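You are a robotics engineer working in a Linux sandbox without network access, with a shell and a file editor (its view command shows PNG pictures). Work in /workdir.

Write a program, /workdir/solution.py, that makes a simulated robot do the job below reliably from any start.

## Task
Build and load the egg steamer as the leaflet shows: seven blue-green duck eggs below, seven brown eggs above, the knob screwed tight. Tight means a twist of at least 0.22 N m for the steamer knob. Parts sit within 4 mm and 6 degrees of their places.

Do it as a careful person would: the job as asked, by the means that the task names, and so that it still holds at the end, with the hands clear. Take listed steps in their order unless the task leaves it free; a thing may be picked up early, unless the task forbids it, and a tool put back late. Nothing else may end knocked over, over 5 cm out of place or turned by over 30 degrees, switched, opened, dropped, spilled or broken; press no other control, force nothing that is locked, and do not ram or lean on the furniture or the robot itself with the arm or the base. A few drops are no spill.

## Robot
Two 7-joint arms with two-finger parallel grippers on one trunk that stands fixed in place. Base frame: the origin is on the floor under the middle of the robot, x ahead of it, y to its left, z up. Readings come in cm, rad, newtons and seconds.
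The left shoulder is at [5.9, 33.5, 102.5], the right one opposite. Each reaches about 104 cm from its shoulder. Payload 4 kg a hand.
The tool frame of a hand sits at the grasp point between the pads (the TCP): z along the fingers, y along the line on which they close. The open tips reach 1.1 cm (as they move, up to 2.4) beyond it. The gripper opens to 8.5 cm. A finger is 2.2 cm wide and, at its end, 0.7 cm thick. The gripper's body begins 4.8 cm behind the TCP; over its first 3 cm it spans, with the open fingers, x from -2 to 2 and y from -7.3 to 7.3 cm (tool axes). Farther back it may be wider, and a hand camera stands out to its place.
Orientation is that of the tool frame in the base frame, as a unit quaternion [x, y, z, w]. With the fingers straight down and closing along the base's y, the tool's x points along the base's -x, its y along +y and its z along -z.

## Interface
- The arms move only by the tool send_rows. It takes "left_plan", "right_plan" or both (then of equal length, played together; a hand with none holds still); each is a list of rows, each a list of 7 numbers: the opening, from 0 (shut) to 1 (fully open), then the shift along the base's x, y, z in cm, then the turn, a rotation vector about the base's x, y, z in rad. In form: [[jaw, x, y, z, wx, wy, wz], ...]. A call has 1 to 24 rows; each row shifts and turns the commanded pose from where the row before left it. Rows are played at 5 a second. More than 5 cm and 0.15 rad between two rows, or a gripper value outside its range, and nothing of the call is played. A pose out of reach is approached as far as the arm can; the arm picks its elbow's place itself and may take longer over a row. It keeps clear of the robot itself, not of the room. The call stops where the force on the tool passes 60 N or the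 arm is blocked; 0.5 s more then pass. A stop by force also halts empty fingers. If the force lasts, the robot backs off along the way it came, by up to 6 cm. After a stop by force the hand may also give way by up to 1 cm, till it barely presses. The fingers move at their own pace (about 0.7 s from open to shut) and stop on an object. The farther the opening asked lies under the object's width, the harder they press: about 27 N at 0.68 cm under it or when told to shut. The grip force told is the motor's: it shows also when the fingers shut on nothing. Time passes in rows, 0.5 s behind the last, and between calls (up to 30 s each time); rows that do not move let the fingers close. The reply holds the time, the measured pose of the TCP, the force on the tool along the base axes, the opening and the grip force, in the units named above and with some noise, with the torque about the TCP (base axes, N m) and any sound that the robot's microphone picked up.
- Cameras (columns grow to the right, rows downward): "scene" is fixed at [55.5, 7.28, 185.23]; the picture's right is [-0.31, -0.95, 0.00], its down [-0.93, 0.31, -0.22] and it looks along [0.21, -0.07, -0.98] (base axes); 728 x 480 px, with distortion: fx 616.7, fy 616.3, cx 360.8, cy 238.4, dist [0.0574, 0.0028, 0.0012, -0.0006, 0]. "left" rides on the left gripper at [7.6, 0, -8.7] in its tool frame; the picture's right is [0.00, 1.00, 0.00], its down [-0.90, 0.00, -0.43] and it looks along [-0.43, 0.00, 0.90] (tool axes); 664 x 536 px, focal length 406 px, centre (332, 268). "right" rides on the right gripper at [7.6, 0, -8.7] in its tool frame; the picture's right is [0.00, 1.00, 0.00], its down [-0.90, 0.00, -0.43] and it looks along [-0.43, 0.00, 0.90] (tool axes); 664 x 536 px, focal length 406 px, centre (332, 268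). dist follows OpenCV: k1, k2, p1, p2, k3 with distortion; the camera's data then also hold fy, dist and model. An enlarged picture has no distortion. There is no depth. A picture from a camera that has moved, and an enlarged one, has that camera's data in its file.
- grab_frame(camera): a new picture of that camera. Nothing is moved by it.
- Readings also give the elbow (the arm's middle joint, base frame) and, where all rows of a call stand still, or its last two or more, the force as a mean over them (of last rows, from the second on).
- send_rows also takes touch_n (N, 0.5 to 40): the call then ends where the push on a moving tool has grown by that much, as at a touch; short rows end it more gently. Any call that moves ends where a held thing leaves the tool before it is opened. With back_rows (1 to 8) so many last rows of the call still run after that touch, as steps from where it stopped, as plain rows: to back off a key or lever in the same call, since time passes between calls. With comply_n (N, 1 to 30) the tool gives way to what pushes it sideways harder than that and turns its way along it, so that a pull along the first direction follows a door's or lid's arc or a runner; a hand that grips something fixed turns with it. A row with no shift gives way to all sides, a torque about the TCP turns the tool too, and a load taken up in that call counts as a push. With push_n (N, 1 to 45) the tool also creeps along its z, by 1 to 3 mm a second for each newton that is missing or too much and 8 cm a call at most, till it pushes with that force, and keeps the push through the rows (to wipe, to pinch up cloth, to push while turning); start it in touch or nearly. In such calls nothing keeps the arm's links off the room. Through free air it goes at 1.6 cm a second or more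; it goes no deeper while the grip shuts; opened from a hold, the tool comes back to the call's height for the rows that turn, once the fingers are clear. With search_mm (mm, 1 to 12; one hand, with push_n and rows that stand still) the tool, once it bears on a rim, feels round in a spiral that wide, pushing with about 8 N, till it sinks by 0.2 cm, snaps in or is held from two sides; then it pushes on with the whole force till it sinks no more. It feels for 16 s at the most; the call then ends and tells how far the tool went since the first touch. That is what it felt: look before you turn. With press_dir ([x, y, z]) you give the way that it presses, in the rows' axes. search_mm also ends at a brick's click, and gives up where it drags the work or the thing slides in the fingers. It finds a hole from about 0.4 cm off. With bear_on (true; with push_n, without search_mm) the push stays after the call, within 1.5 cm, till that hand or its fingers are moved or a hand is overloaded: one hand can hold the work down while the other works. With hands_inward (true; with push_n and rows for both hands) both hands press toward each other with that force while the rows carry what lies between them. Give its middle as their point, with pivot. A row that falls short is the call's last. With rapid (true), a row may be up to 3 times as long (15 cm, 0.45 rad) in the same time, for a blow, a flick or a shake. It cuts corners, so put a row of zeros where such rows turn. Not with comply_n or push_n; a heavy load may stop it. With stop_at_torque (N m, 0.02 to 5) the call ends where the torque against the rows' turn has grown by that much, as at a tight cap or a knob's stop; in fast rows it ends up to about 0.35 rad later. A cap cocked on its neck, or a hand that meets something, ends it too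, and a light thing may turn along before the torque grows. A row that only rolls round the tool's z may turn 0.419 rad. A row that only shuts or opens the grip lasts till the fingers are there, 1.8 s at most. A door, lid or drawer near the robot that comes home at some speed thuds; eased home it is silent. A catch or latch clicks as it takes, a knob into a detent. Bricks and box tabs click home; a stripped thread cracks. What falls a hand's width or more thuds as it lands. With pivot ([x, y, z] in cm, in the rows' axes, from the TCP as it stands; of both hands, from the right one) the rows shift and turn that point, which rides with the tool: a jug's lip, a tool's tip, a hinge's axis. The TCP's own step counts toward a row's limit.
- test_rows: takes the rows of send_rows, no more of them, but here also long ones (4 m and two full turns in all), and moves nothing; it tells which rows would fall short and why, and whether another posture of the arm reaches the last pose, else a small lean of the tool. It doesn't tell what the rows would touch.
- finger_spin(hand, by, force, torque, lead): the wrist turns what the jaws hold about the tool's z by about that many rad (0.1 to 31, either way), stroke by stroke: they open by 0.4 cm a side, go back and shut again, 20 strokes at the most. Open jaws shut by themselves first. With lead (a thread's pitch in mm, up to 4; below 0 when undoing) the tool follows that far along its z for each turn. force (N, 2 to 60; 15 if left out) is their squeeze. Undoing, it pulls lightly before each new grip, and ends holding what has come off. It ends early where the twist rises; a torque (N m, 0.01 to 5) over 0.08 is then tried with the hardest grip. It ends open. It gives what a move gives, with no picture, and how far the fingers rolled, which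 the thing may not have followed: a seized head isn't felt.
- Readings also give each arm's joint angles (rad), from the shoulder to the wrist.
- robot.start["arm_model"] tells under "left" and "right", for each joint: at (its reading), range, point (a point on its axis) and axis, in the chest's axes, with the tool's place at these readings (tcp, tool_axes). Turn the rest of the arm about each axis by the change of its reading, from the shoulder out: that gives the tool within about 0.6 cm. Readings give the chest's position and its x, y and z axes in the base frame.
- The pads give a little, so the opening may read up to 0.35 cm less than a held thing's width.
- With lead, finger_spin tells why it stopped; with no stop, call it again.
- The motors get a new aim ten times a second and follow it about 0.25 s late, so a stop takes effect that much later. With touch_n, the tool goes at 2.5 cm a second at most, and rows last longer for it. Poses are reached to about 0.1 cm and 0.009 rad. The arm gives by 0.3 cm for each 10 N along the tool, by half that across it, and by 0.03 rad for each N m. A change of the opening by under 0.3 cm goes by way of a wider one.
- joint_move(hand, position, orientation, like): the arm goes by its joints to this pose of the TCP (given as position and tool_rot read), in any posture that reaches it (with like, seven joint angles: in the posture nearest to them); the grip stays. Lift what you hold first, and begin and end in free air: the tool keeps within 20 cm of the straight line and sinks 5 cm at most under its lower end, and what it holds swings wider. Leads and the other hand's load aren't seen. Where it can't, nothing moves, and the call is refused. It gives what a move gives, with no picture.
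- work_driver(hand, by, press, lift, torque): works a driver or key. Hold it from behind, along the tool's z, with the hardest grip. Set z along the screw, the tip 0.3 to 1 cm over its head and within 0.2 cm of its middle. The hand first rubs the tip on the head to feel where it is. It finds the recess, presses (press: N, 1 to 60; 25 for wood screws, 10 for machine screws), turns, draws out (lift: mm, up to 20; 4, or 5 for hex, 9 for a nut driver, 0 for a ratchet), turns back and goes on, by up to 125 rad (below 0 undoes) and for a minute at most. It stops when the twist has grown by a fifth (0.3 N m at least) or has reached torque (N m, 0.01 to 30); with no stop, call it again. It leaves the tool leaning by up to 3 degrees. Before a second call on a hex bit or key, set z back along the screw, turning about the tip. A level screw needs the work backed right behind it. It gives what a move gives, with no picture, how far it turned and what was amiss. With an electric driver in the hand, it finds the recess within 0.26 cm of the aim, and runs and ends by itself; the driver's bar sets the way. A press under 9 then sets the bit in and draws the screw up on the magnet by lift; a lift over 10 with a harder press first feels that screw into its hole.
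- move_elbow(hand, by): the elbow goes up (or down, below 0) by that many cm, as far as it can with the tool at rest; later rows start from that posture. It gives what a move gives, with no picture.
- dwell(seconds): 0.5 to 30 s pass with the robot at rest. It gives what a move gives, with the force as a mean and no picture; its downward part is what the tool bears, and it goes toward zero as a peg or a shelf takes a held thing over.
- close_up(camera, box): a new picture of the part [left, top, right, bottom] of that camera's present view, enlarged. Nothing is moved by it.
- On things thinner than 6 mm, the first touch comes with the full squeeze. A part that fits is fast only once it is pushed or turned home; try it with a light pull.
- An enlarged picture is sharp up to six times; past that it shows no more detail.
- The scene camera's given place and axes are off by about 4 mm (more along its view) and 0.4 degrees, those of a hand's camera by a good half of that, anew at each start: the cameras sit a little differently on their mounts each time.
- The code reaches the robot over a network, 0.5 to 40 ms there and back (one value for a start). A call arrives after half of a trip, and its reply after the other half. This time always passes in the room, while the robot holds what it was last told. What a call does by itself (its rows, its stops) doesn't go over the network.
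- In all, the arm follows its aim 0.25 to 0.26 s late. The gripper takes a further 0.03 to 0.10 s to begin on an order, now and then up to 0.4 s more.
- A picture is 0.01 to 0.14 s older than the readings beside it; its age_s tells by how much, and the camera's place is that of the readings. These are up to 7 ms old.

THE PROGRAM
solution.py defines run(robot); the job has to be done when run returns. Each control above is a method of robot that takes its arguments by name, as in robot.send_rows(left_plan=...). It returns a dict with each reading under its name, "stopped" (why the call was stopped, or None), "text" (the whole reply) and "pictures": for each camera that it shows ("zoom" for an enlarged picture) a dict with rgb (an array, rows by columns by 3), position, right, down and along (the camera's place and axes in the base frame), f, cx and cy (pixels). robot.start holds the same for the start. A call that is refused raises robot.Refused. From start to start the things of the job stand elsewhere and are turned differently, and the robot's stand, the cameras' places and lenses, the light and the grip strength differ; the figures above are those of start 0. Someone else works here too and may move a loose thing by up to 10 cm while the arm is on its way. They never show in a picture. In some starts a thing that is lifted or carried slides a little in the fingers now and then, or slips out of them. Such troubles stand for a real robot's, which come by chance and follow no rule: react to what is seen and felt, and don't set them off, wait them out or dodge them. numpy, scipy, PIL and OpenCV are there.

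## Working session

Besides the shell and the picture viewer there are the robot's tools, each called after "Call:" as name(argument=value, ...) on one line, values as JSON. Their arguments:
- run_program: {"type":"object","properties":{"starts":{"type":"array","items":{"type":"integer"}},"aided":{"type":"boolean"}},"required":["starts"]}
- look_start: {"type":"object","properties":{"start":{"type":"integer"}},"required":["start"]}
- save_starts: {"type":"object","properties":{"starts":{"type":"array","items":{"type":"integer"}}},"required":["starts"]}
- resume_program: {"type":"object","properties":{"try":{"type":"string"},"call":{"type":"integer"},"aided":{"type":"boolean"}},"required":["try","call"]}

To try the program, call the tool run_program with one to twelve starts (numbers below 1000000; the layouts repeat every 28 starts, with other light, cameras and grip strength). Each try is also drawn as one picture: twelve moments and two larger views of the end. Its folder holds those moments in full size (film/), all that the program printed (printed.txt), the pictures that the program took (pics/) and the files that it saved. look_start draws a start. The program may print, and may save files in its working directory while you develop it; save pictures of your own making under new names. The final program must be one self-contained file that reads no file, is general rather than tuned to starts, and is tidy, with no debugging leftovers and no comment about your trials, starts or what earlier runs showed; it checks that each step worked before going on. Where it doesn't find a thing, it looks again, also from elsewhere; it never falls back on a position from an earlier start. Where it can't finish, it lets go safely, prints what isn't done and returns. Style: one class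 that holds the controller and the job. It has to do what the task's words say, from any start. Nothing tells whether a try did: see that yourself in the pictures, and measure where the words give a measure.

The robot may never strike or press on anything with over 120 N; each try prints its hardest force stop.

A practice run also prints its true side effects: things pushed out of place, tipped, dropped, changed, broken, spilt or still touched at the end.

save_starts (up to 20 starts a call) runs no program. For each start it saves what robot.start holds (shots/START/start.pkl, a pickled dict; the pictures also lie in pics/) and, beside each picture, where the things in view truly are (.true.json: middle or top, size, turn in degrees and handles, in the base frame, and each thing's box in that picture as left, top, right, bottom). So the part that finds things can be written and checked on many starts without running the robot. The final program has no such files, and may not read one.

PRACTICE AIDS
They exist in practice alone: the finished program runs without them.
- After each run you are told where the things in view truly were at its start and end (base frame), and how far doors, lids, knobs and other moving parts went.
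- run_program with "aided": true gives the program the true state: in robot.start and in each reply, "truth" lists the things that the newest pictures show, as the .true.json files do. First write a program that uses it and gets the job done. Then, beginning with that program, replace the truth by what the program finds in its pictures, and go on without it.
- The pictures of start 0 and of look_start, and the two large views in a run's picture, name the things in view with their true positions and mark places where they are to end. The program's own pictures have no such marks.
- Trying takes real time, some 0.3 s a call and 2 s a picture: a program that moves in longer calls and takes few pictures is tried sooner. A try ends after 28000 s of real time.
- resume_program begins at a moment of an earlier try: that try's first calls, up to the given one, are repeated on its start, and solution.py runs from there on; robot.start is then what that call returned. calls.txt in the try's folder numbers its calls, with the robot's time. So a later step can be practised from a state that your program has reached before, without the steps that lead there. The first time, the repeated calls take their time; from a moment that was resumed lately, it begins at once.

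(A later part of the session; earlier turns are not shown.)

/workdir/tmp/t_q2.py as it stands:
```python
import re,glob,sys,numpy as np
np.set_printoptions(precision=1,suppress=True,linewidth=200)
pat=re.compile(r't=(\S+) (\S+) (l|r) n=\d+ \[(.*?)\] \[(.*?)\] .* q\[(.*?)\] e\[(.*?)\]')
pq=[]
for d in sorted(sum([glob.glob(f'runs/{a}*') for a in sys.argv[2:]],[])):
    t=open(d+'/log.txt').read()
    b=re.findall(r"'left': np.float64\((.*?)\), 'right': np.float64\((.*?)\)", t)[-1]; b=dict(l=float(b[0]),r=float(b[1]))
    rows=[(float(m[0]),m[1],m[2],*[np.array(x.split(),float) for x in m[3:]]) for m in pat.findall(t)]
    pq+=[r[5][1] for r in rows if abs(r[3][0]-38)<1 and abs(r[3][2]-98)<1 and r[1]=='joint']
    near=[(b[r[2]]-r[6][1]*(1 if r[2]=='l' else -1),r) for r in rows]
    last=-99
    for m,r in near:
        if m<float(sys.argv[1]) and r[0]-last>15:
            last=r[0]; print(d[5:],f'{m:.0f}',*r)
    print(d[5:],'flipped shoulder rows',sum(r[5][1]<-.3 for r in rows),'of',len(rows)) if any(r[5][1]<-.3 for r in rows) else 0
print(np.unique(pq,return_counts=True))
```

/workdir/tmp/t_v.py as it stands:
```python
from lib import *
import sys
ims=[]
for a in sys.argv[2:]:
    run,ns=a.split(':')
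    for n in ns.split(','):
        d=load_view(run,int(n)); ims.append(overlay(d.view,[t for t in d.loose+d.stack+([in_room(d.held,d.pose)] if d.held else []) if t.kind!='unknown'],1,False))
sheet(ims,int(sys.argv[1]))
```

Call:
run_program(starts=[98,99,102,130,171,261], aided=true)

```text
start 98: the program ran to its end; ended at 1253 s after 709 calls; force stops 0; side effects: none; picture: runs/053_start98/film.png
truly, at the start (base frame, cm): steamer foot middle [86.5, 0.9, 83.1], turned 96.0 degrees; short spacer middle [57.2, 19.1, 75.1], turned -16.0 degrees; duck egg middle [63.2, 35.5, 77.8], turned 12.0 degrees; duck egg middle [63.7, 29.3, 77.8], turned -5.0 degrees; duck egg middle [64.1, 23.1, 77.8], turned 13.0 degrees; duck egg middle [64.5, 16.9, 77.8], turned 28.0 degrees; duck egg middle [69.0, 32.7, 77.9], turned 10.0 degrees; duck egg middle [69.4, 26.5, 77.8], turned -176.0 degrees; duck egg middle [69.9, 20.4, 77.9], turned -3.0 degrees; egg plate middle [86.3, 28.2, 75.0], turned 173.0 degrees; long spacer middle [72.3, 2.8, 76.7], turned -92.0 degrees; hen egg middle [64.2, -19.0, 77.4], turned 104.0 degrees; hen egg middle [65.7, -25.1, 77.5], turned -29.0 degrees; hen egg middle [67.2, -31.1, 77.5], turned 57.0 degrees; hen egg middle [68.7, -37.1, 77.4], turned -133.0 degrees; hen egg middle [70.4, -20.7, 77.5], turned 34.0 degrees
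truly, at the end (base frame, cm): steamer foot middle [86.5, 0.9, 83.1], turned 96.0 degrees; short spacer middle [86.5, 0.8, 75.9], turned 67.0 degrees; duck egg middle [91.8, 5.0, 78.7], turned 107.0 degrees; duck egg middle [93.1, -0.7, 78.7], turned -102.0 degrees; duck egg middle [89.3, -5.4, 78.7], turned 28.0 degrees; duck egg middle [86.6, 7.6, 78.8], turned 61.0 degrees; duck egg middle [79.8, -0.5, 78.8], turned -171.0 degrees; duck egg middle [83.4, -5.2, 78.7], turned 53.0 degrees; egg plate middle [86.4, 0.8, 78.0], turned 76.0 degrees; long spacer middle [86.5, 0.8, 81.7], turned 94.0 degrees; hen egg middle [83.4, -5.2, 85.9], turned 171.0 degrees; hen egg middle [89.3, -5.3, 85.8], turned -9.0 degrees; hen egg middle [91.8, 5.1, 85.9], turned -46.0 degrees; hen egg middle [86.6, 7.7, 85.8], turned 45.0 degrees; hen egg middle [93.1, -0.7, 85.8], turned -164.0 degrees; hen egg middle [81.2, 5.2, 85.8], turned -109.0 degrees
Setback: the short spacer is not where it was expected.
The steamer is built.

start 99: the program ran to its end; ended at 1238 s after 679 calls; force stops 0; side effects: none; picture: runs/053_start99/film.png
truly, at the start (base frame, cm): steamer foot middle [79.9, 5.3, 83.1], turned -83.0 degrees; short spacer middle [52.1, -10.9, 75.1], turned 10.0 degrees; duck egg middle [57.8, 37.9, 77.8], turned 7.0 degrees; duck egg middle [57.7, 31.7, 77.8], turned -10.0 degrees; duck egg middle [57.5, 25.5, 77.8], turned 8.0 degrees; duck egg middle [57.4, 19.3, 77.8], turned 22.0 degrees; duck egg middle [63.4, 34.7, 77.9], turned 5.0 degrees; duck egg middle [63.2, 28.5, 77.8], turned 179.0 degrees; duck egg middle [63.0, 22.3, 77.9], turned -8.0 degrees; egg plate middle [82.1, 31.2, 75.0], turned 70.0 degrees; long spacer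 middle [52.3, -22.4, 76.7], turned 80.0 degrees; hen egg middle [58.2, -15.5, 77.4], turned 89.0 degrees; hen egg middle [58.1, -21.7, 77.5], turned -43.0 degrees; hen egg middle [58.1, -27.9, 77.5], turned 42.0 degrees; hen egg middle [58.0, -34.1, 77.4], turned -147.0 degrees; hen egg middle [63.7, -18.6, 77.5], turned 19.0 degrees
truly, at the end (base frame, cm): steamer foot middle [79.8, 5.3, 83.1], turned -83.0 degrees; short spacer middle [79.9, 5.3, 75.9], turned 56.0 degrees; duck egg middle [76.8, -0.7, 78.7], turned -141.0 degrees; duck egg middle [82.6, -0.9, 78.7], turned -12.0 degrees; duck egg middle [85.2, 9.4, 78.7], turned 139.0 degrees; duck egg middle [80.0, 12.1, 78.7], turned 163.0 degrees; duck egg middle [74.6, 9.6, 78.7], turned -37.0 degrees; duck egg middle [73.2, 3.8, 78.7], turned 150.0 degrees; duck egg middle [86.4, 3.7, 78.7], turned -25.0 degrees; egg plate middle [79.8, 5.3, 78.0], turned -27.0 degrees; hen egg middle [76.9, -0.8, 85.9], turned -19.0 degrees; hen egg middle [82.7, -0.8, 85.8], turned 33.0 degrees; hen egg middle [85.2, 9.6, 85.8], turned -51.0 degrees; hen egg middle [79.9, 12.1, 85.8], turned -152.0 degrees; hen egg middle [86.4, 3.8, 85.8], turned -3.0 degrees; hen egg middle [74.5, 9.6, 85.8], turned 165.0 degrees
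Setback: the plate is not properly in the fingers.
The steamer is built.

start 102: the program ran to its end; ended at 1175 s after 671 calls; force stops 0; side effects: none; picture: runs/053_start102/film.png
truly, at the start (base frame, cm): steamer foot middle [82.0, 4.3, 83.1], turned -105.0 degrees; short spacer middle [54.7, 9.2, 75.1], turned -81.0 degrees; duck egg middle [59.4, 41.2, 77.8], turned 7.0 degrees; duck egg middle [59.2, 35.0, 77.8], turned -10.0 degrees; duck egg middle [59.1, 28.8, 77.8], turned 8.0 degrees; duck egg middle [58.9, 22.6, 77.8], turned 22.0 degrees; duck egg middle [64.9, 38.0, 77.9], turned 5.0 degrees; duck egg middle [64.7, 31.8, 77.8], turned 179.0 degrees; duck egg middle [64.6, 25.6, 77.9], turned -8.0 degrees; egg plate middle [81.5, 30.6, 75.0], turned -104.0 degrees; long spacer middle [64.1, 1.2, 76.7], turned 53.0 degrees; hen egg middle [60.4, -15.6, 77.4], turned 78.0 degrees; hen egg middle [59.1, -21.6, 77.5], turned -54.0 degrees; hen egg middle [57.9, -27.7, 77.5], turned 31.0 degrees; hen egg middle [56.6, -33.8, 77.4], turned -158.0 degrees; hen egg middle [65.2, -19.7, 77.5], turned 8.0 degrees
truly, at the end (base frame, cm): steamer foot middle [82.0, 4.3, 83.1], turned -106.0 degrees; short spacer middle [82.1, 4.3, 75.9], turned 13.0 degrees; duck egg middle [84.9, -1.9, 78.7], turned -12.0 degrees; duck egg middle [79.0, -1.9, 78.7], turned -37.0 degrees; duck egg middle [87.3, 8.5, 78.7], turned 30.0 degrees; duck egg middle [82.0, 11.0, 78.7], turned 142.0 degrees; duck egg middle [76.7, 8.5, 78.7], turned 81.0 degrees; duck egg middle [75.4, 2.7, 78.7], turned 167.0 degrees; duck egg middle [88.6, 2.8, 78.8], turned -62.0 degrees; egg plate middle [82.0, 4.3, 78.0], turned 129.0 degrees; long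 spacer middle [82.1, 4.3, 81.7], turned -45.0 degrees; hen egg middle [79.1, -1.8, 85.9], turned -116.0 degrees; hen egg middle [88.6, 2.8, 85.8], turned 72.0 degrees; hen egg middle [87.3, 8.6, 85.8], turned 39.0 degrees; hen egg middle [85.0, -1.8, 85.8], turned -108.0 degrees; hen egg middle [75.4, 2.8, 85.8], turned 3.0 degrees
Setback: the knob is not properly in the fingers.
The steamer is built.

start 130: the program ran to its end; ended at 1303 s after 708 calls; force stops 0; side effects: none; picture: runs/053_start130/film.png
truly, at the start (base frame, cm): steamer foot middle [82.0, 4.3, 83.1], turned -105.0 degrees; short spacer middle [54.7, 9.2, 75.1], turned -81.0 degrees; duck egg middle [59.4, 41.2, 77.8], turned 7.0 degrees; duck egg middle [59.2, 35.0, 77.8], turned -10.0 degrees; duck egg middle [59.1, 28.8, 77.8], turned 8.0 degrees; duck egg middle [58.9, 22.6, 77.8], turned 22.0 degrees; duck egg middle [64.9, 38.0, 77.9], turned 5.0 degrees; duck egg middle [64.7, 31.8, 77.8], turned 179.0 degrees; duck egg middle [64.6, 25.6, 77.9], turned -8.0 degrees; egg plate middle [81.5, 30.6, 75.0], turned -104.0 degrees; long spacer middle [64.1, 1.2, 76.7], turned 53.0 degrees; hen egg middle [60.4, -15.6, 77.4], turned 78.0 degrees; hen egg middle [59.1, -21.6, 77.5], turned -54.0 degrees; hen egg middle [57.9, -27.7, 77.5], turned 31.0 degrees; hen egg middle [56.6, -33.8, 77.4], turned -158.0 degrees; hen egg middle [65.2, -19.7, 77.5], turned 8.0 degrees
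truly, at the end (base frame, cm): steamer foot middle [82.0, 4.3, 83.1], turned -106.0 degrees; short spacer middle [82.1, 4.3, 75.9], turned 17.0 degrees; duck egg middle [84.8, -1.9, 78.7], turned 155.0 degrees; duck egg middle [78.9, -1.8, 78.7], turned -137.0 degrees; duck egg middle [87.4, 8.4, 78.7], turned 143.0 degrees; duck egg middle [82.1, 11.1, 78.8], turned -43.0 degrees; duck egg middle [76.7, 8.6, 78.7], turned -11.0 degrees; duck egg middle [75.3, 2.9, 78.7], turned 142.0 degrees; duck egg middle [88.6, 2.6, 78.7], turned -108.0 degrees; egg plate middle [82.0, 4.2, 78.0], turned 127.0 degrees; long spacer middle [82.0, 4.2, 81.7], turned -44.0 degrees; hen egg middle [78.8, -1.6, 85.8], turned -115.0 degrees; hen egg middle [88.5, 2.5, 85.8], turned 6.0 degrees; hen egg middle [87.5, 8.3, 85.8], turned -17.0 degrees; hen egg middle [84.7, -1.9, 85.8], turned -52.0 degrees; hen egg middle [82.3, 11.1, 85.8], turned 75.0 degrees
Setback: the short spacer is not properly in the fingers.
The steamer is built.

start 171: the program ran to its end; ended at 1152 s after 645 calls; force stops 0; side effects: none; picture: runs/053_start171/film.png
truly, at the start (base frame, cm): steamer foot middle [82.6, 1.5, 83.1], turned -180.0 degrees; short spacer middle [55.0, -11.0, 75.1], turned 19.0 degrees; duck egg middle [58.5, 37.1, 77.8], turned 17.0 degrees; duck egg middle [59.4, 30.9, 77.8], turned -1.0 degrees; duck egg middle [60.3, 24.8, 77.8], turned 17.0 degrees; duck egg middle [61.1, 18.7, 77.8], turned 32.0 degrees; duck egg middle [64.5, 34.8, 77.9], turned 15.0 degrees; duck egg middle [65.4, 28.7, 77.8], turned -172.0 degrees; duck egg middle [66.2, 22.5, 77.9], turned 2.0 degrees; egg plate middle [82.9, 29.7, 75.0], turned -175.0 degrees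; long spacer middle [59.0, -5.0, 77.5], turned 178.0 degrees; hen egg middle [56.1, -17.4, 77.4], turned 90.0 degrees; hen egg middle [56.2, -23.6, 77.5], turned -42.0 degrees; hen egg middle [56.3, -29.8, 77.5], turned 44.0 degrees; hen egg middle [56.4, -36.0, 77.4], turned -146.0 degrees; hen egg middle [61.8, -20.4, 77.5], turned 20.0 degrees
truly, at the end (base frame, cm): steamer foot middle [82.6, 1.6, 83.1], turned 180.0 degrees; short spacer middle [82.7, 1.6, 75.9], turned 68.0 degrees; duck egg middle [88.0, 5.7, 78.7], turned -60.0 degrees; duck egg middle [89.2, -0.1, 78.7], turned -74.0 degrees; duck egg middle [85.4, -4.6, 78.7], turned -40.0 degrees; duck egg middle [82.8, 8.4, 78.7], turned 146.0 degrees; duck egg middle [77.4, 5.9, 78.7], turned 102.0 degrees; duck egg middle [76.0, 0.2, 78.7], turned -128.0 degrees; duck egg middle [79.6, -4.5, 78.7], turned -91.0 degrees; egg plate middle [82.6, 1.6, 78.0], turned 127.0 degrees; long spacer middle [82.7, 1.6, 81.7], turned 100.0 degrees; hen egg middle [79.5, -4.4, 85.8], turned -39.0 degrees; hen egg middle [85.4, -4.6, 85.8], turned -48.0 degrees; hen egg middle [88.1, 5.7, 85.9], turned -36.0 degrees; hen egg middle [75.9, 0.3, 85.8], turned 18.0 degrees; hen egg middle [89.2, -0.1, 85.8], turned -45.0 degrees
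The steamer is built.

start 261: the program ran to its end; ended at 1222 s after 670 calls; force stops 0; side effects: none; picture: runs/053_start261/film.png
truly, at the start (base frame, cm): steamer foot middle [84.4, -5.5, 83.1], turned -82.0 degrees; short spacer middle [69.2, -9.5, 75.9], turned -132.0 degrees; duck egg middle [63.1, 30.8, 77.8], turned 9.0 degrees; duck egg middle [63.1, 24.6, 77.8], turned -9.0 degrees; duck egg middle [63.1, 18.4, 77.8], turned 9.0 degrees; duck egg middle [63.1, 12.2, 77.8], turned 24.0 degrees; duck egg middle [68.7, 27.7, 77.9], turned 6.0 degrees; duck egg middle [68.7, 21.5, 77.8], turned 180.0 degrees; duck egg middle [68.7, 15.3, 77.9], turned -6.0 degrees; egg plate middle [84.6, 24.3, 75.0], turned 85.0 degrees; long spacer middle [59.9, -12.9, 76.7], turned -147.0 degrees; hen egg middle [64.2, -22.9, 77.4], turned 91.0 degrees; hen egg middle [64.4, -29.1, 77.5], turned -42.0 degrees; hen egg middle [64.5, -35.3, 77.5], turned 44.0 degrees; hen egg middle [64.6, -41.5, 77.4], turned -145.0 degrees; hen egg middle [69.9, -25.9, 77.5], turned 21.0 degrees
truly, at the end (base frame, cm): steamer foot middle [84.5, -5.5, 83.1], turned -82.0 degrees; duck egg middle [86.8, -11.9, 78.7], turned -163.0 degrees; duck egg middle [80.9, -11.4, 78.8], turned 123.0 degrees; duck egg middle [90.2, -1.9, 78.7], turned -51.0 degrees; duck egg middle [85.2, 1.2, 78.7], turned 146.0 degrees; duck egg middle [79.6, -0.8, 78.7], turned -155.0 degrees; duck egg middle [77.7, -6.4, 78.8], turned 23.0 degrees; duck egg middle [90.9, -7.7, 78.7], turned 59.0 degrees; egg plate middle [84.5, -5.6, 78.0], turned -32.0 degrees; long spacer middle [84.5, -5.6, 81.7], turned 139.0 degrees; hen egg middle [80.9, -11.3, 85.8], turned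 67.0 degrees; hen egg middle [86.8, -11.9, 85.8], turned -139.0 degrees; hen egg middle [85.1, 1.3, 85.8], turned 124.0 degrees; hen egg middle [90.2, -1.8, 85.9], turned 17.0 degrees; hen egg middle [90.9, -7.6, 85.8], turned -131.0 degrees; hen egg middle [79.6, -0.8, 85.8], turned -152.0 degrees
Setback: the plate is not properly in the fingers.
The steamer is built.
```

```bash
cd /workdir; for s in 98 99 102 130 261; do echo "=== $s"; ./tr 053_start$s 5 3 220; done; grep -c OFF runs/053_*/log.txt; grep WOUND runs/053_*/log.txt; ./py tmp/t_q2.py 9 053 | tail -12
```

```text
=== 98
STEP short spacer 0 t=182.1 wall=116 call=97
 t=187.8 r n=18 [52.97 14.67 80.1 ] [46. 52. -0.] F[0.6, -0.6, -0.3] T[0.02, 0.05, 0.01] w3.53 q[ 0.9 0.9 0.1 1.9 0.1 -0.6 -0.2] e[ 27. -8. 129.] 
 grasp short spacer right cost -1.90 jaw 3.5 hold [-0.34 0. 1.98] tilt 52 of 202
 settled 0.07 cm 0.28 deg
 view 19
TROUBLE RuntimeError: the short spacer is not where it was expected last fit short spacer [56.82 18.74 75.1 ] 0.06 [do_job, do_step, thread, take_part, pick, find]
 t=190.1 r n=1 [52.94 14.7 80.14] [46. 52. -0.] F[0.7, 0.2, 0.0] T[-0.01, -0.01, 0.03] w4.33 q[ 0.9 0.9 0.1 1.9 0.1 -0.6 -0.2] e[ 27. -8. 129.] 
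 t=191.8 r n=6 [50.68 12.5 82.71] [46. 52. -0.] F[-0.5, -0.5, -0.8] T[-0.03, -0.01, 0.01] w4.33 q[ 0.9 0.8 0.1 2. 0.1 -0.6 -0.2] e[ 26. -10. 132.] 
 t=196.4 r n=15 [ 44. -20.09 119.81] [-0. 40. 0.] F[0.1, -1.3, 0.6] T[0.02, 0.03, 0.0] w8.52 q[ 2.5 0.4 2.5 1.8 -0.3 1. 0. ] e[ -7. -20. 141.] 
=== 99
 view 49
 find plate score 0.94 at [ 90.09 -23.69 75. ] d [ 0.12 -0.06 0. ] turn [ 0. -0. 0.02]
 t=543.7 r n=15 [ 88.94 -23.78 77.06] [ 7. 52. 0.] F[0.2, 0.0, -0.4] T[-0.03, -0.02, 0.0] w4.21 q[ 0.1 1.2 -0. 1.3 -0.1 -0.2 0.1] e[ 45. -30. 120.] touch_n: 4 
 t=545.1 r n=1 [ 88.94 -23.79 77.08] [ 7. 52. -0.] F[-0.1, 0.0, -0.5] T[-0.03, -0.01, -0.03] w2.53 q[ 0.1 1.2 -0.1 1.3 -0.1 -0.2 0.1] e[ 44. -31. 120.] 
 t=547.5 r n=5 [ 88.85 -23.89 80.01] [ 7. 52. -0.] F[0.5, -0.2, 0.9] T[0.03, 0.03, 0.0] w1.81 q[ 0.1 1.1 -0.1 1.3 -0.1 -0.2 0.1] e[ 43. -31. 122.] [STOP 5 d thing left the tool; the commanded pose is now the measured one
TROUBLE RuntimeError: the plate is not properly in the fingers last fit plate [ 90.09 -23.69 75. ] 0.94 [do_job, do_step, thread, take_part, pick, move, check_hold]
 t=548.4 r n=1 [ 88.85 -23.89 80.01] [ 7. 52. -0.] F[-0.3, 0.2, 0.0] T[0.02, 0.03, 0.0] w2.6 q[ 0.1 1.1 -0.1 1.3 -0.1 -0.2 0.1] e[ 43. -31. 122.] 
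 t=550.1 r n=6 [ 85.67 -24.24 82.58] [ 7. 52. -0.] F[0.3, -0.2, -0.2] T[0.02, 0.0, 0.0] w2.6 q[ 0.1 1. -0.1 1.4 -0.1 -0.2 0.1] e[ 41. -31. 125.] 
 t=555.0 r n=17 [ 43.96 -20.05 120.01] [ 0. 40. 0.] F[0.0, -1.2, -0.4] T[-0.02, -0.02, 0.0] w8.46 q[ 1.5 -0.3 0.6 1.8 0.8 1.2 -1. ] e[ 6. -46. 143.] 
=== 102
 settled 0.05 cm 0.00 deg
 view 77
 find knob score 0.64 at [63.65 9.12 75.15] d [-0.04 0. -0. ] turn [-0. 0. 4.]
 t=823.1 l n=15 [63.01 9.19 76.65] [ 1. 45. 0.] F[0.7, -0.5, -0.3] T[0.0, 0.04, 0.04] w5.25 q[ 1.2 1.1 0.9 1.9 0.6 -0.3 -1.5] e[ 21. -2. 120.] touch_n: 4 
 t=824.1 l n=1 [63.01 9.2 76.64] [ 1. 45. 0.] F[0.3, 0.1, 0.3] T[0.03, 0.01, 0.0] w2.5 q[ 1.2 1.1 0.9 1.9 0.6 -0.3 -1.5] e[ 21. -2. 120.] 
TROUBLE RuntimeError: the knob is not properly in the fingers last fit knob [63.65 9.12 75.15] 0.64 [do_job, do_step, start_knob, take_part, pick, check_hold]
 t=824.8 l n=1 [63.01 9.2 76.65] [ 1. 45. 0.] F[0.5, 0.0, 0.4] T[-0.02, -0.02, -0.02] w3.32 q[ 1.2 1.1 0.9 1.9 0.6 -0.3 -1.5] e[ 21. -2. 120.] 
 t=826.5 l n=6 [60.17 9.07 79.51] [ 1. 45. 0.] F[-0.6, -0.1, 0.0] T[-0.04, 0.02, -0.01] w3.32 q[ 1.3 1. 1. 2. 0.6 -0.3 -1.6] e[ 18. -2. 123.] 
 t=830.2 l n=14 [ 44.07 19.92 120.04] [ 0. 40. 0.] F[0.7, 0.2, 0.7] T[0.01, 0.1, -0.01] w8.5 q[ 1.4 -0.3 0.5 1.8 0.7 1.2 -1. ] e[ 5. 45. 143.] 
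=== 130
 hold short spacer [-0.23 0. 1.93] score 0.74 -> d [-0.04 0.04 0.09] turn [ 0.01 -0.61 0.01]
 settled 0.01 cm 0.14 deg
 view 21
 find rod score 0.76 at [82.11 4.29 83.12] d [-0.19 -0. -0. ] turn [ 0. -0. -0.]
 t=230.7 r n=6 [80.91 3.71 95.52] [26. 52. 0.] F[-0.1, 0.1, 1.4] T[-0.02, -0.01, -0.01] w1.04 q[ 0.5 0.9 0.1 1.2 -0.3 0.1 0.3] e[ 34. -19. 130.] [heard: thud, STOP 6 d thing left the tool; the commanded pose is now the m
TROUBLE RuntimeError: the short spacer is not properly in the fingers last fit rod [82.11 4.29 83.12] 0.76 [do_job, do_step, thread, start_on_rod, move, check_hold]
 t=231.6 r n=1 [80.91 3.7 95.52] [26. 52. 0.] F[-0.1, -0.4, -0.1] T[0.01, 0.01, 0.0] w1.85 q[ 0.5 0.9 0.1 1.2 -0.3 0.1 0.3] e[ 34. -19. 130.] 
 t=233.4 r n=6 [78.05 2.36 98.04] [26. 52. 0.] F[0.2, -0.2, 0.4] T[-0.02, -0.01, 0.0] w1.85 q[ 0.5 0.8 0. 1.4 -0.3 0.1 0.3] e[ 32. -20. 133.] 
 t=235.8 r n=7 [74.74 0.59 83.69] [26. 55. 0.] F[-0.1, 0.5, -0.5] T[-0.04, 0.02, -0.03] w1.85 q[ 0.3 0.9 -0.2 1.6 -0.2 -0.4 0.3] e[ 38. -22. 127.] 
=== 261
 find plate score 0.95 at [ 95.97 -37.4 75. ] d [0.01 0.02 0. ] turn [ 0.01 -0.02 0.07]
 t=544.8 r n=15 [ 94.94 -37.45 76.89] [-3. 52. -0.] F[0.0, -0.2, 0.4] T[0.01, 0.01, 0.0] w4.16 q[-0.1 1.3 -0. 1. -0.2 -0. 0.2] e[ 46. -36. 115.] touch_n: 4 
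 t=546.4 r n=1 [ 94.94 -37.39 77. ] [-3. 52. 0.] F[0.3, -0.5, 1.8] T[0.05, 0.02, 0.04] w2.4 q[-0.1 1.3 -0. 1. -0.2 -0. 0.2] e[ 46. -36. 115.] 
 t=547.9 r n=5 [ 94.87 -37.43 79.9 ] [-3. 52. 0.] F[-0.7, -0.4, -2.0] T[0.01, 0.01, 0.01] w2.4 q[-0.1 1.2 -0. 1. -0.2 0. 0.2] e[ 45. -36. 118.] 
 t=550.5 r n=13 [ 80.32 -22.99 89. ] [ 9. 52. 1.] F[-1.4, 1.7, 2.0] T[-0.05, -0.02, -0.08] w1.84 q[ 0. 0.8 -0.2 1.6 -0.1 -0.2 0.2] e[ 36. -33. 131.] [STOP 8 d thing left the tool; the commanded pose is now the measured o
TROUBLE RuntimeError: the plate is not properly in the fingers last fit plate [ 95.97 -37.4 75. ] 0.95 [do_job, do_step, thread, start_on_rod, go_to_best, travel, follow, move, check_hold]
 t=551.4 r n=1 [ 80.49 -23.03 89.06] [10. 52. 0.] F[-0.4, -0.8, 0.5] T[0.0, -0.03, -0.02] w2.63 q[ 0. 0.8 -0.1 1.6 -0.1 -0.2 0.2] e[ 36. -32. 132.] 
 t=553.1 r n=6 [ 77.36 -23.56 91.5 ] [10. 52. -0.] F[0.4, -0.4, -0.5] T[0.01, 0.01, 0.0] w2.63 q[ 0. 0.7 -0.1 1.7 -0.1 -0.2 0.2] e[ 34. -33. 134.] 
 t=557.0 r n=14 [ 44.14 -19.99 120.04] [ 0. 40. -0.] F[0.0, -0.5, 0.0] T[0.01, -0.03, 0.01] w8.51 q[ 1.3 -0.3 0.5 1.8 0.7 1.1 -1. ] e[ 3. -44. 143.] 
runs/053_start102/log.txt:0
runs/053_start130/log.txt:22
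runs/053_start171/log.txt:18
runs/053_start261/log.txt:6
runs/053_start98/log.txt:4
runs/053_start99/log.txt:11
runs/053_start171/log.txt:    WOUND None [ 0.58  0.84 -0.11  1.49 -2.32 -1.05  0.98]
053_start171 flipped shoulder rows 3 of 393
053_start98 6 135.1 send_ l [ 38.7  41.2 102.1] [ 2.  4. -0.] [-1.2  0.9 -2.   1.9 -2.3 -1.6  2.3] [ 16.  65. 129.]
(array([0.1]), array([76]))
```

```bash
cd /workdir; W=200 ./lg 053_start102 "knob" '1,50'; grep "T knob\|T steamer knob\|S knob" runs/053_start102/log.txt | uniq; ./py tmp/t_v.py 3 053_start102:77,78,80,81,82,83
```

```text
STEP knob 19 t=812.6 wall=453 call=483
 t=818.5 l n=14 [58.69 8.95 80.83] [ 1. 45. 0.] F[-0.6, -0.7, -0.5] T[0.0, 0.02, 0.01] w5.25 
 grasp knob left cost -2.75 jaw 5.1 hold [-0.57 0. 1.52] tilt 45 of 149
 view 77
 find knob score 0.64 at [63.65 9.12 75.15] d [-0.04 0. -0. ] turn [-0. 0. 4.]
 t=823.1 l n=15 [63.01 9.19 76.65] [ 1. 45. 0.] F[0.7, -0.5, -0.3] T[0.0, 0.04, 0.04] w5.25 touch_n: 4 
 t=824.1 l n=1 [63.01 9.2 76.64] [ 1. 45. 0.] F[0.3, 0.1, 0.3] T[0.03, 0.01, 0.0] w2.5 
TROUBLE RuntimeError: the knob is not properly in the fingers last fit knob [63.65 9.12 75.15] 0.64 [do_job, do_step, start_knob, take_part, pick, check_hold]
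 t=824.8 l n=1 [63.01 9.2 76.65] [ 1. 45. 0.] F[0.5, 0.0, 0.4] T[-0.02, -0.02, -0.02] w3.32 
 t=826.5 l n=6 [60.17 9.07 79.51] [ 1. 45. 0.] F[-0.6, -0.1, 0.0] T[-0.04, 0.02, -0.01] w3.32 
 t=830.2 l n=14 [ 44.07 19.92 120.04] [ 0. 40. 0.] F[0.7, 0.2, 0.7] T[0.01, 0.1, -0.01] w8.5 
 view 78
 t=836.3 joint l n=0 [37.98 43.05 98.01] [-0. -0. 0.] F[-0.1, -0.2, -0.4] T[-0.03, 0.0, 0.0] w8.5 hand: left 
 t=839.3 r n=11 [ 43.96 -19.88 119.94] [-1. 40. 1.] F[-0.4, 0.7, 0.6] T[-0.04, 0.01, -0.02] w8.5 
 view 79
 t=850.8 joint r n=0 [ 37.96 -43.06 97.99] [-0. 0. 0.] F[0.6, -0.4, -0.3] T[0.01, 0.0, -0.01] w8.5 hand: right 
 t=854.7 r n=15 [59.03 -2.29 84.57] [31. 65. -1.] F[-0.2, 0.4, 0.5] T[-0.02, -0.01, 0.02] w8.5 
 view 80
 speck unknown [67.75 3. 77.15] [(knob, 0.0, 75.4, 0.86), (knob, 25.0, 76.1, 0.85), (knob, 90.0, 76.1, 0.44)]
 t=860.3 r n=15 [ 37.93 -43.02 97.98] [-0. -0. 0.] F[-0.6, -1.0, 0.3] T[0.02, -0.03, 0.01] w8.5 
 t=864.2 l n=14 [60.79 10.4 83.81] [-46. 65. -0.] F[-0.1, -0.3, 0.5] T[0.01, 0.03, -0.02] w8.5 
 view 81
 tri knob 0.0 0.86 -> [67.72 3.1 75.15] lean 0.0 score 0.73
 tri knob 25.0 0.85 -> [67.69 3.09 75.15] lean 0.0 score 0.69
 tri knob 90.0 0.44 -> [67.93 3.22 74.94] lean 70.2 score 0.41
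 read [67.75 3. 77.15] [(knob, array([67.72, 3.1 , 75.15]), 0.0, 0.73)]
 t=869.3 l n=14 [38.11 43.02 98.01] [ 0. 0. -0.] F[0.2, -0.2, 0.2] T[0.01, 0.03, -0.02] w8.5 
STEP knob 19 t=869.3 wall=484 call=513
 t=874.7 r n=16 [63.45 0.62 80.87] [31. 45. 0.] F[0.2, 0.7, -0.7] T[-0.03, -0.02, 0.02] w5.1 
 grasp knob right cost -2.83 jaw 5.1 hold [-0.57 0. 1.52] tilt 45 of 249
 view 82
 find knob score 0.77 at [67.76 3.09 75.15] d [ 0.04 -0.01 -0. ] turn [-0. 0. 4.]
 t=879.4 r n=15 [67.14 2.73 76.7 ] [31. 45. -0.] F[0.7, -0.5, 0.0] T[-0.01, 0.0, -0.02] w5.1 touch_n: 4 
 t=880.4 r n=1 [67.13 2.73 76.71] [31. 45. -0.] F[-0.2, 0.1, -0.9] T[0.01, 0.01, 0.01] w3.52 
 t=881.9 r n=5 [67.14 2.7 79.72] [31. 45. -0.] F[-0.5, -0.4, -0.7] T[0.01, 0.0, 0.0] w3.52 
 t=884.6 r n=9 [76.1 -1.9 96.22] [47. 45. -0.] F[-0.5, 0.4, -0.6] T[0.02, -0.01, 0.01] w3.52 
 view 83
 hold knob [-0.59 0. 1.61] score 0.88 -> d [-0.04 -0.03 0.09] turn [-0.04 -0.1 -0.04]
 view 84
 find rod score 0.96 at [82.07 4.36 83.13] d [0.08 0.14 0. ] turn [ 0. -0. -0.]
 t=888.8 r n=6 [81.53 3.83 95.51] [47. 45. -0.] F[1.0, 0.0, -1.0] T[-0.02, 0.0, -0.04] w3.52 
 t=890.8 r n=10 [81.61 3.86 94.5 ] [46. 45. -0.] F[-0.8, -0.2, 0.5] T[-0.02, 0.0, 0.05] w3.52 touch_n: 2.5 [STOP 7 ce]
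 t=898.4 r n=3 [81.66 3.93 94.4 ] [46. 45. -0.] F[0.0, 0.0, 1.2] T[-0.03, -0.04, -0.01] w3.52 push_n: 4, search_mm: 3, press_dir: [0, 0, -1] [the right tool went since the first touch: [0.05, 0.08, -0
 t=900.9 r n=10 [81.54 4.38 94.38] [-8. 45. -1.] F[0.5, -2.7, 0.5] T[0.04, -0.02, -0.01] w3.52 stop_at_torque: 0.13 
 t=901.8 r n=1 [81.41 4.62 94.41] [-9. 45. -0.] F[0.9, -0.1, -0.5] T[-0.03, 0.0, 0.0] w5.0 
 t=903.5 r n=6 [ 77.2 5.31 100.12] [-8. 45. -0.] F[0.0, 0.0, -0.3] T[0.03, 0.02, -0.02] w5.0 
 t=903.5 grab_frame scene
 t=908.2 r n=19 [ 37.99 -43.03 98.02] [-0. 0. 0.] F[1.0, -0.1, 0.0] T[0.04, -0.02, -0.04] w5.0 
    S knob [63.69  9.12 75.15] yaw -52 lean 0.0 score 0.80
    S knob [67.72  3.1  75.15] yaw 115 lean 0.0 score 0.73
```

View /workdir/tmp/m1.png

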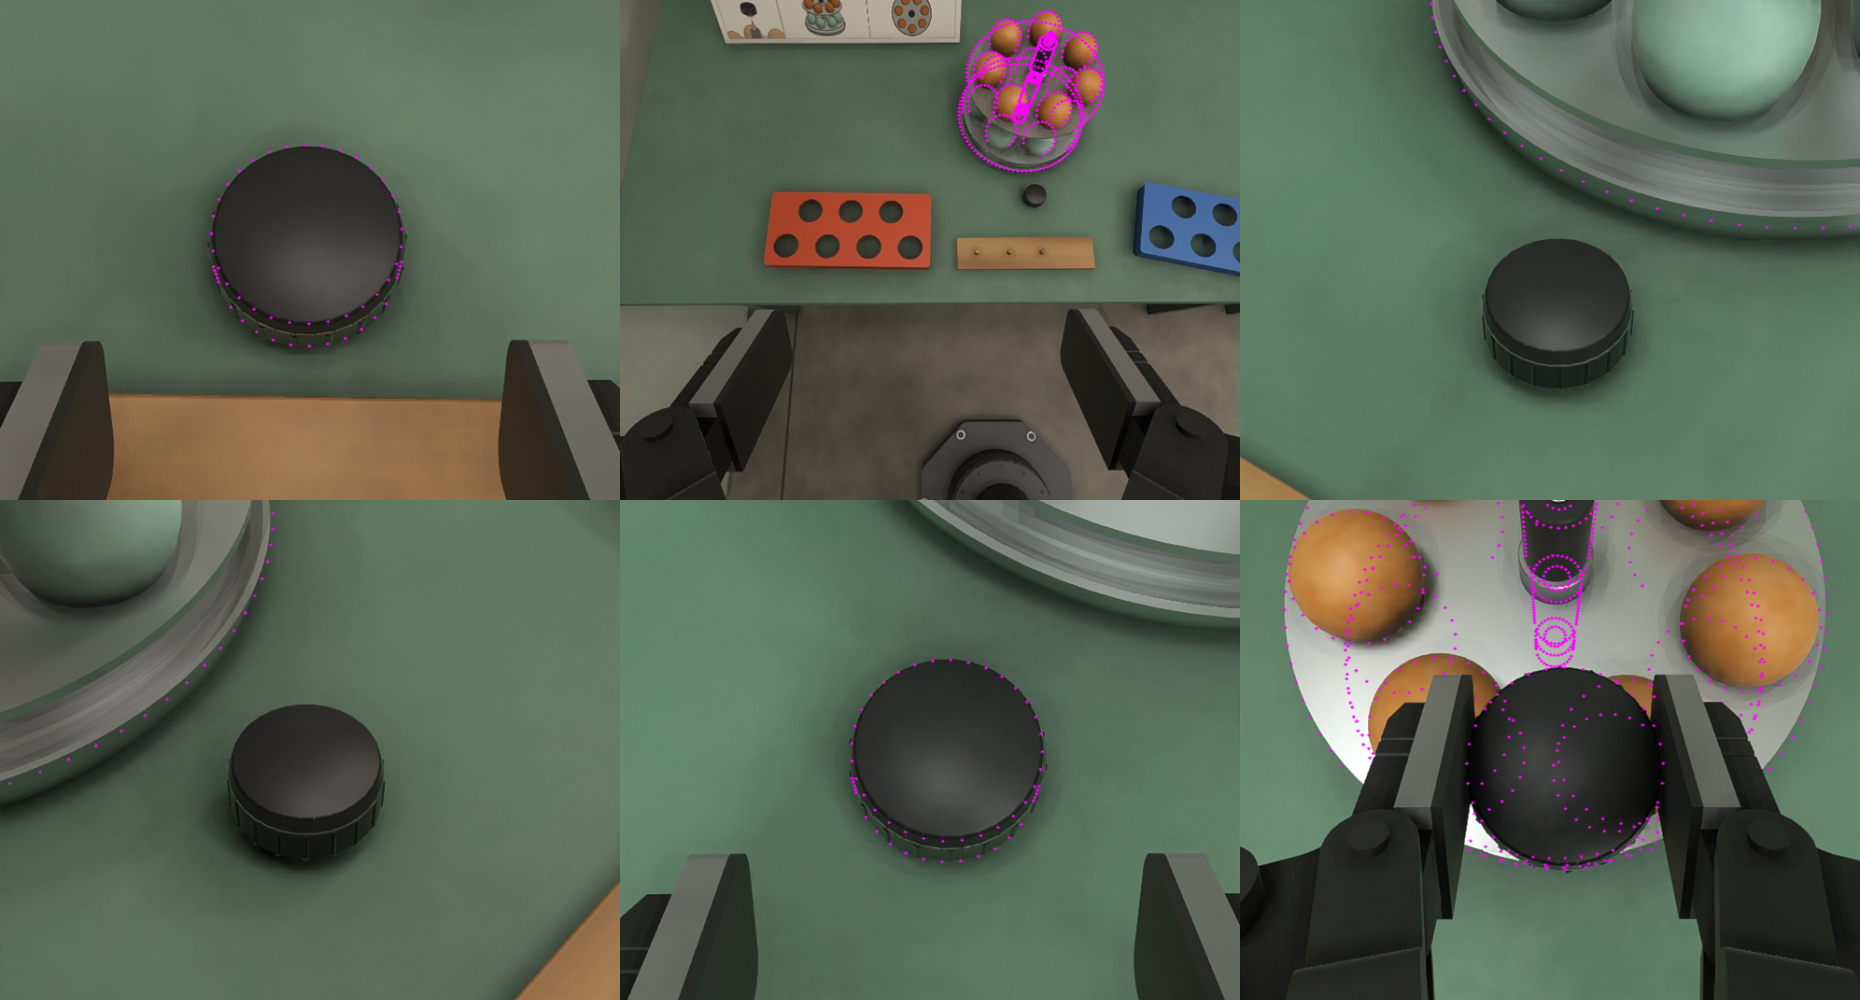

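```bash
cd /workdir; cp -r src src_053; cat src/[a-w]_*.py > solution.py; cp solution.py tmp/final_v2.py; awk 'length>100' solution.py; python3 -c "import solution"; python3 -m pyflakes solution.py 2>/dev/null; wc -l solution.py
```

```text
1684 solution.py
```

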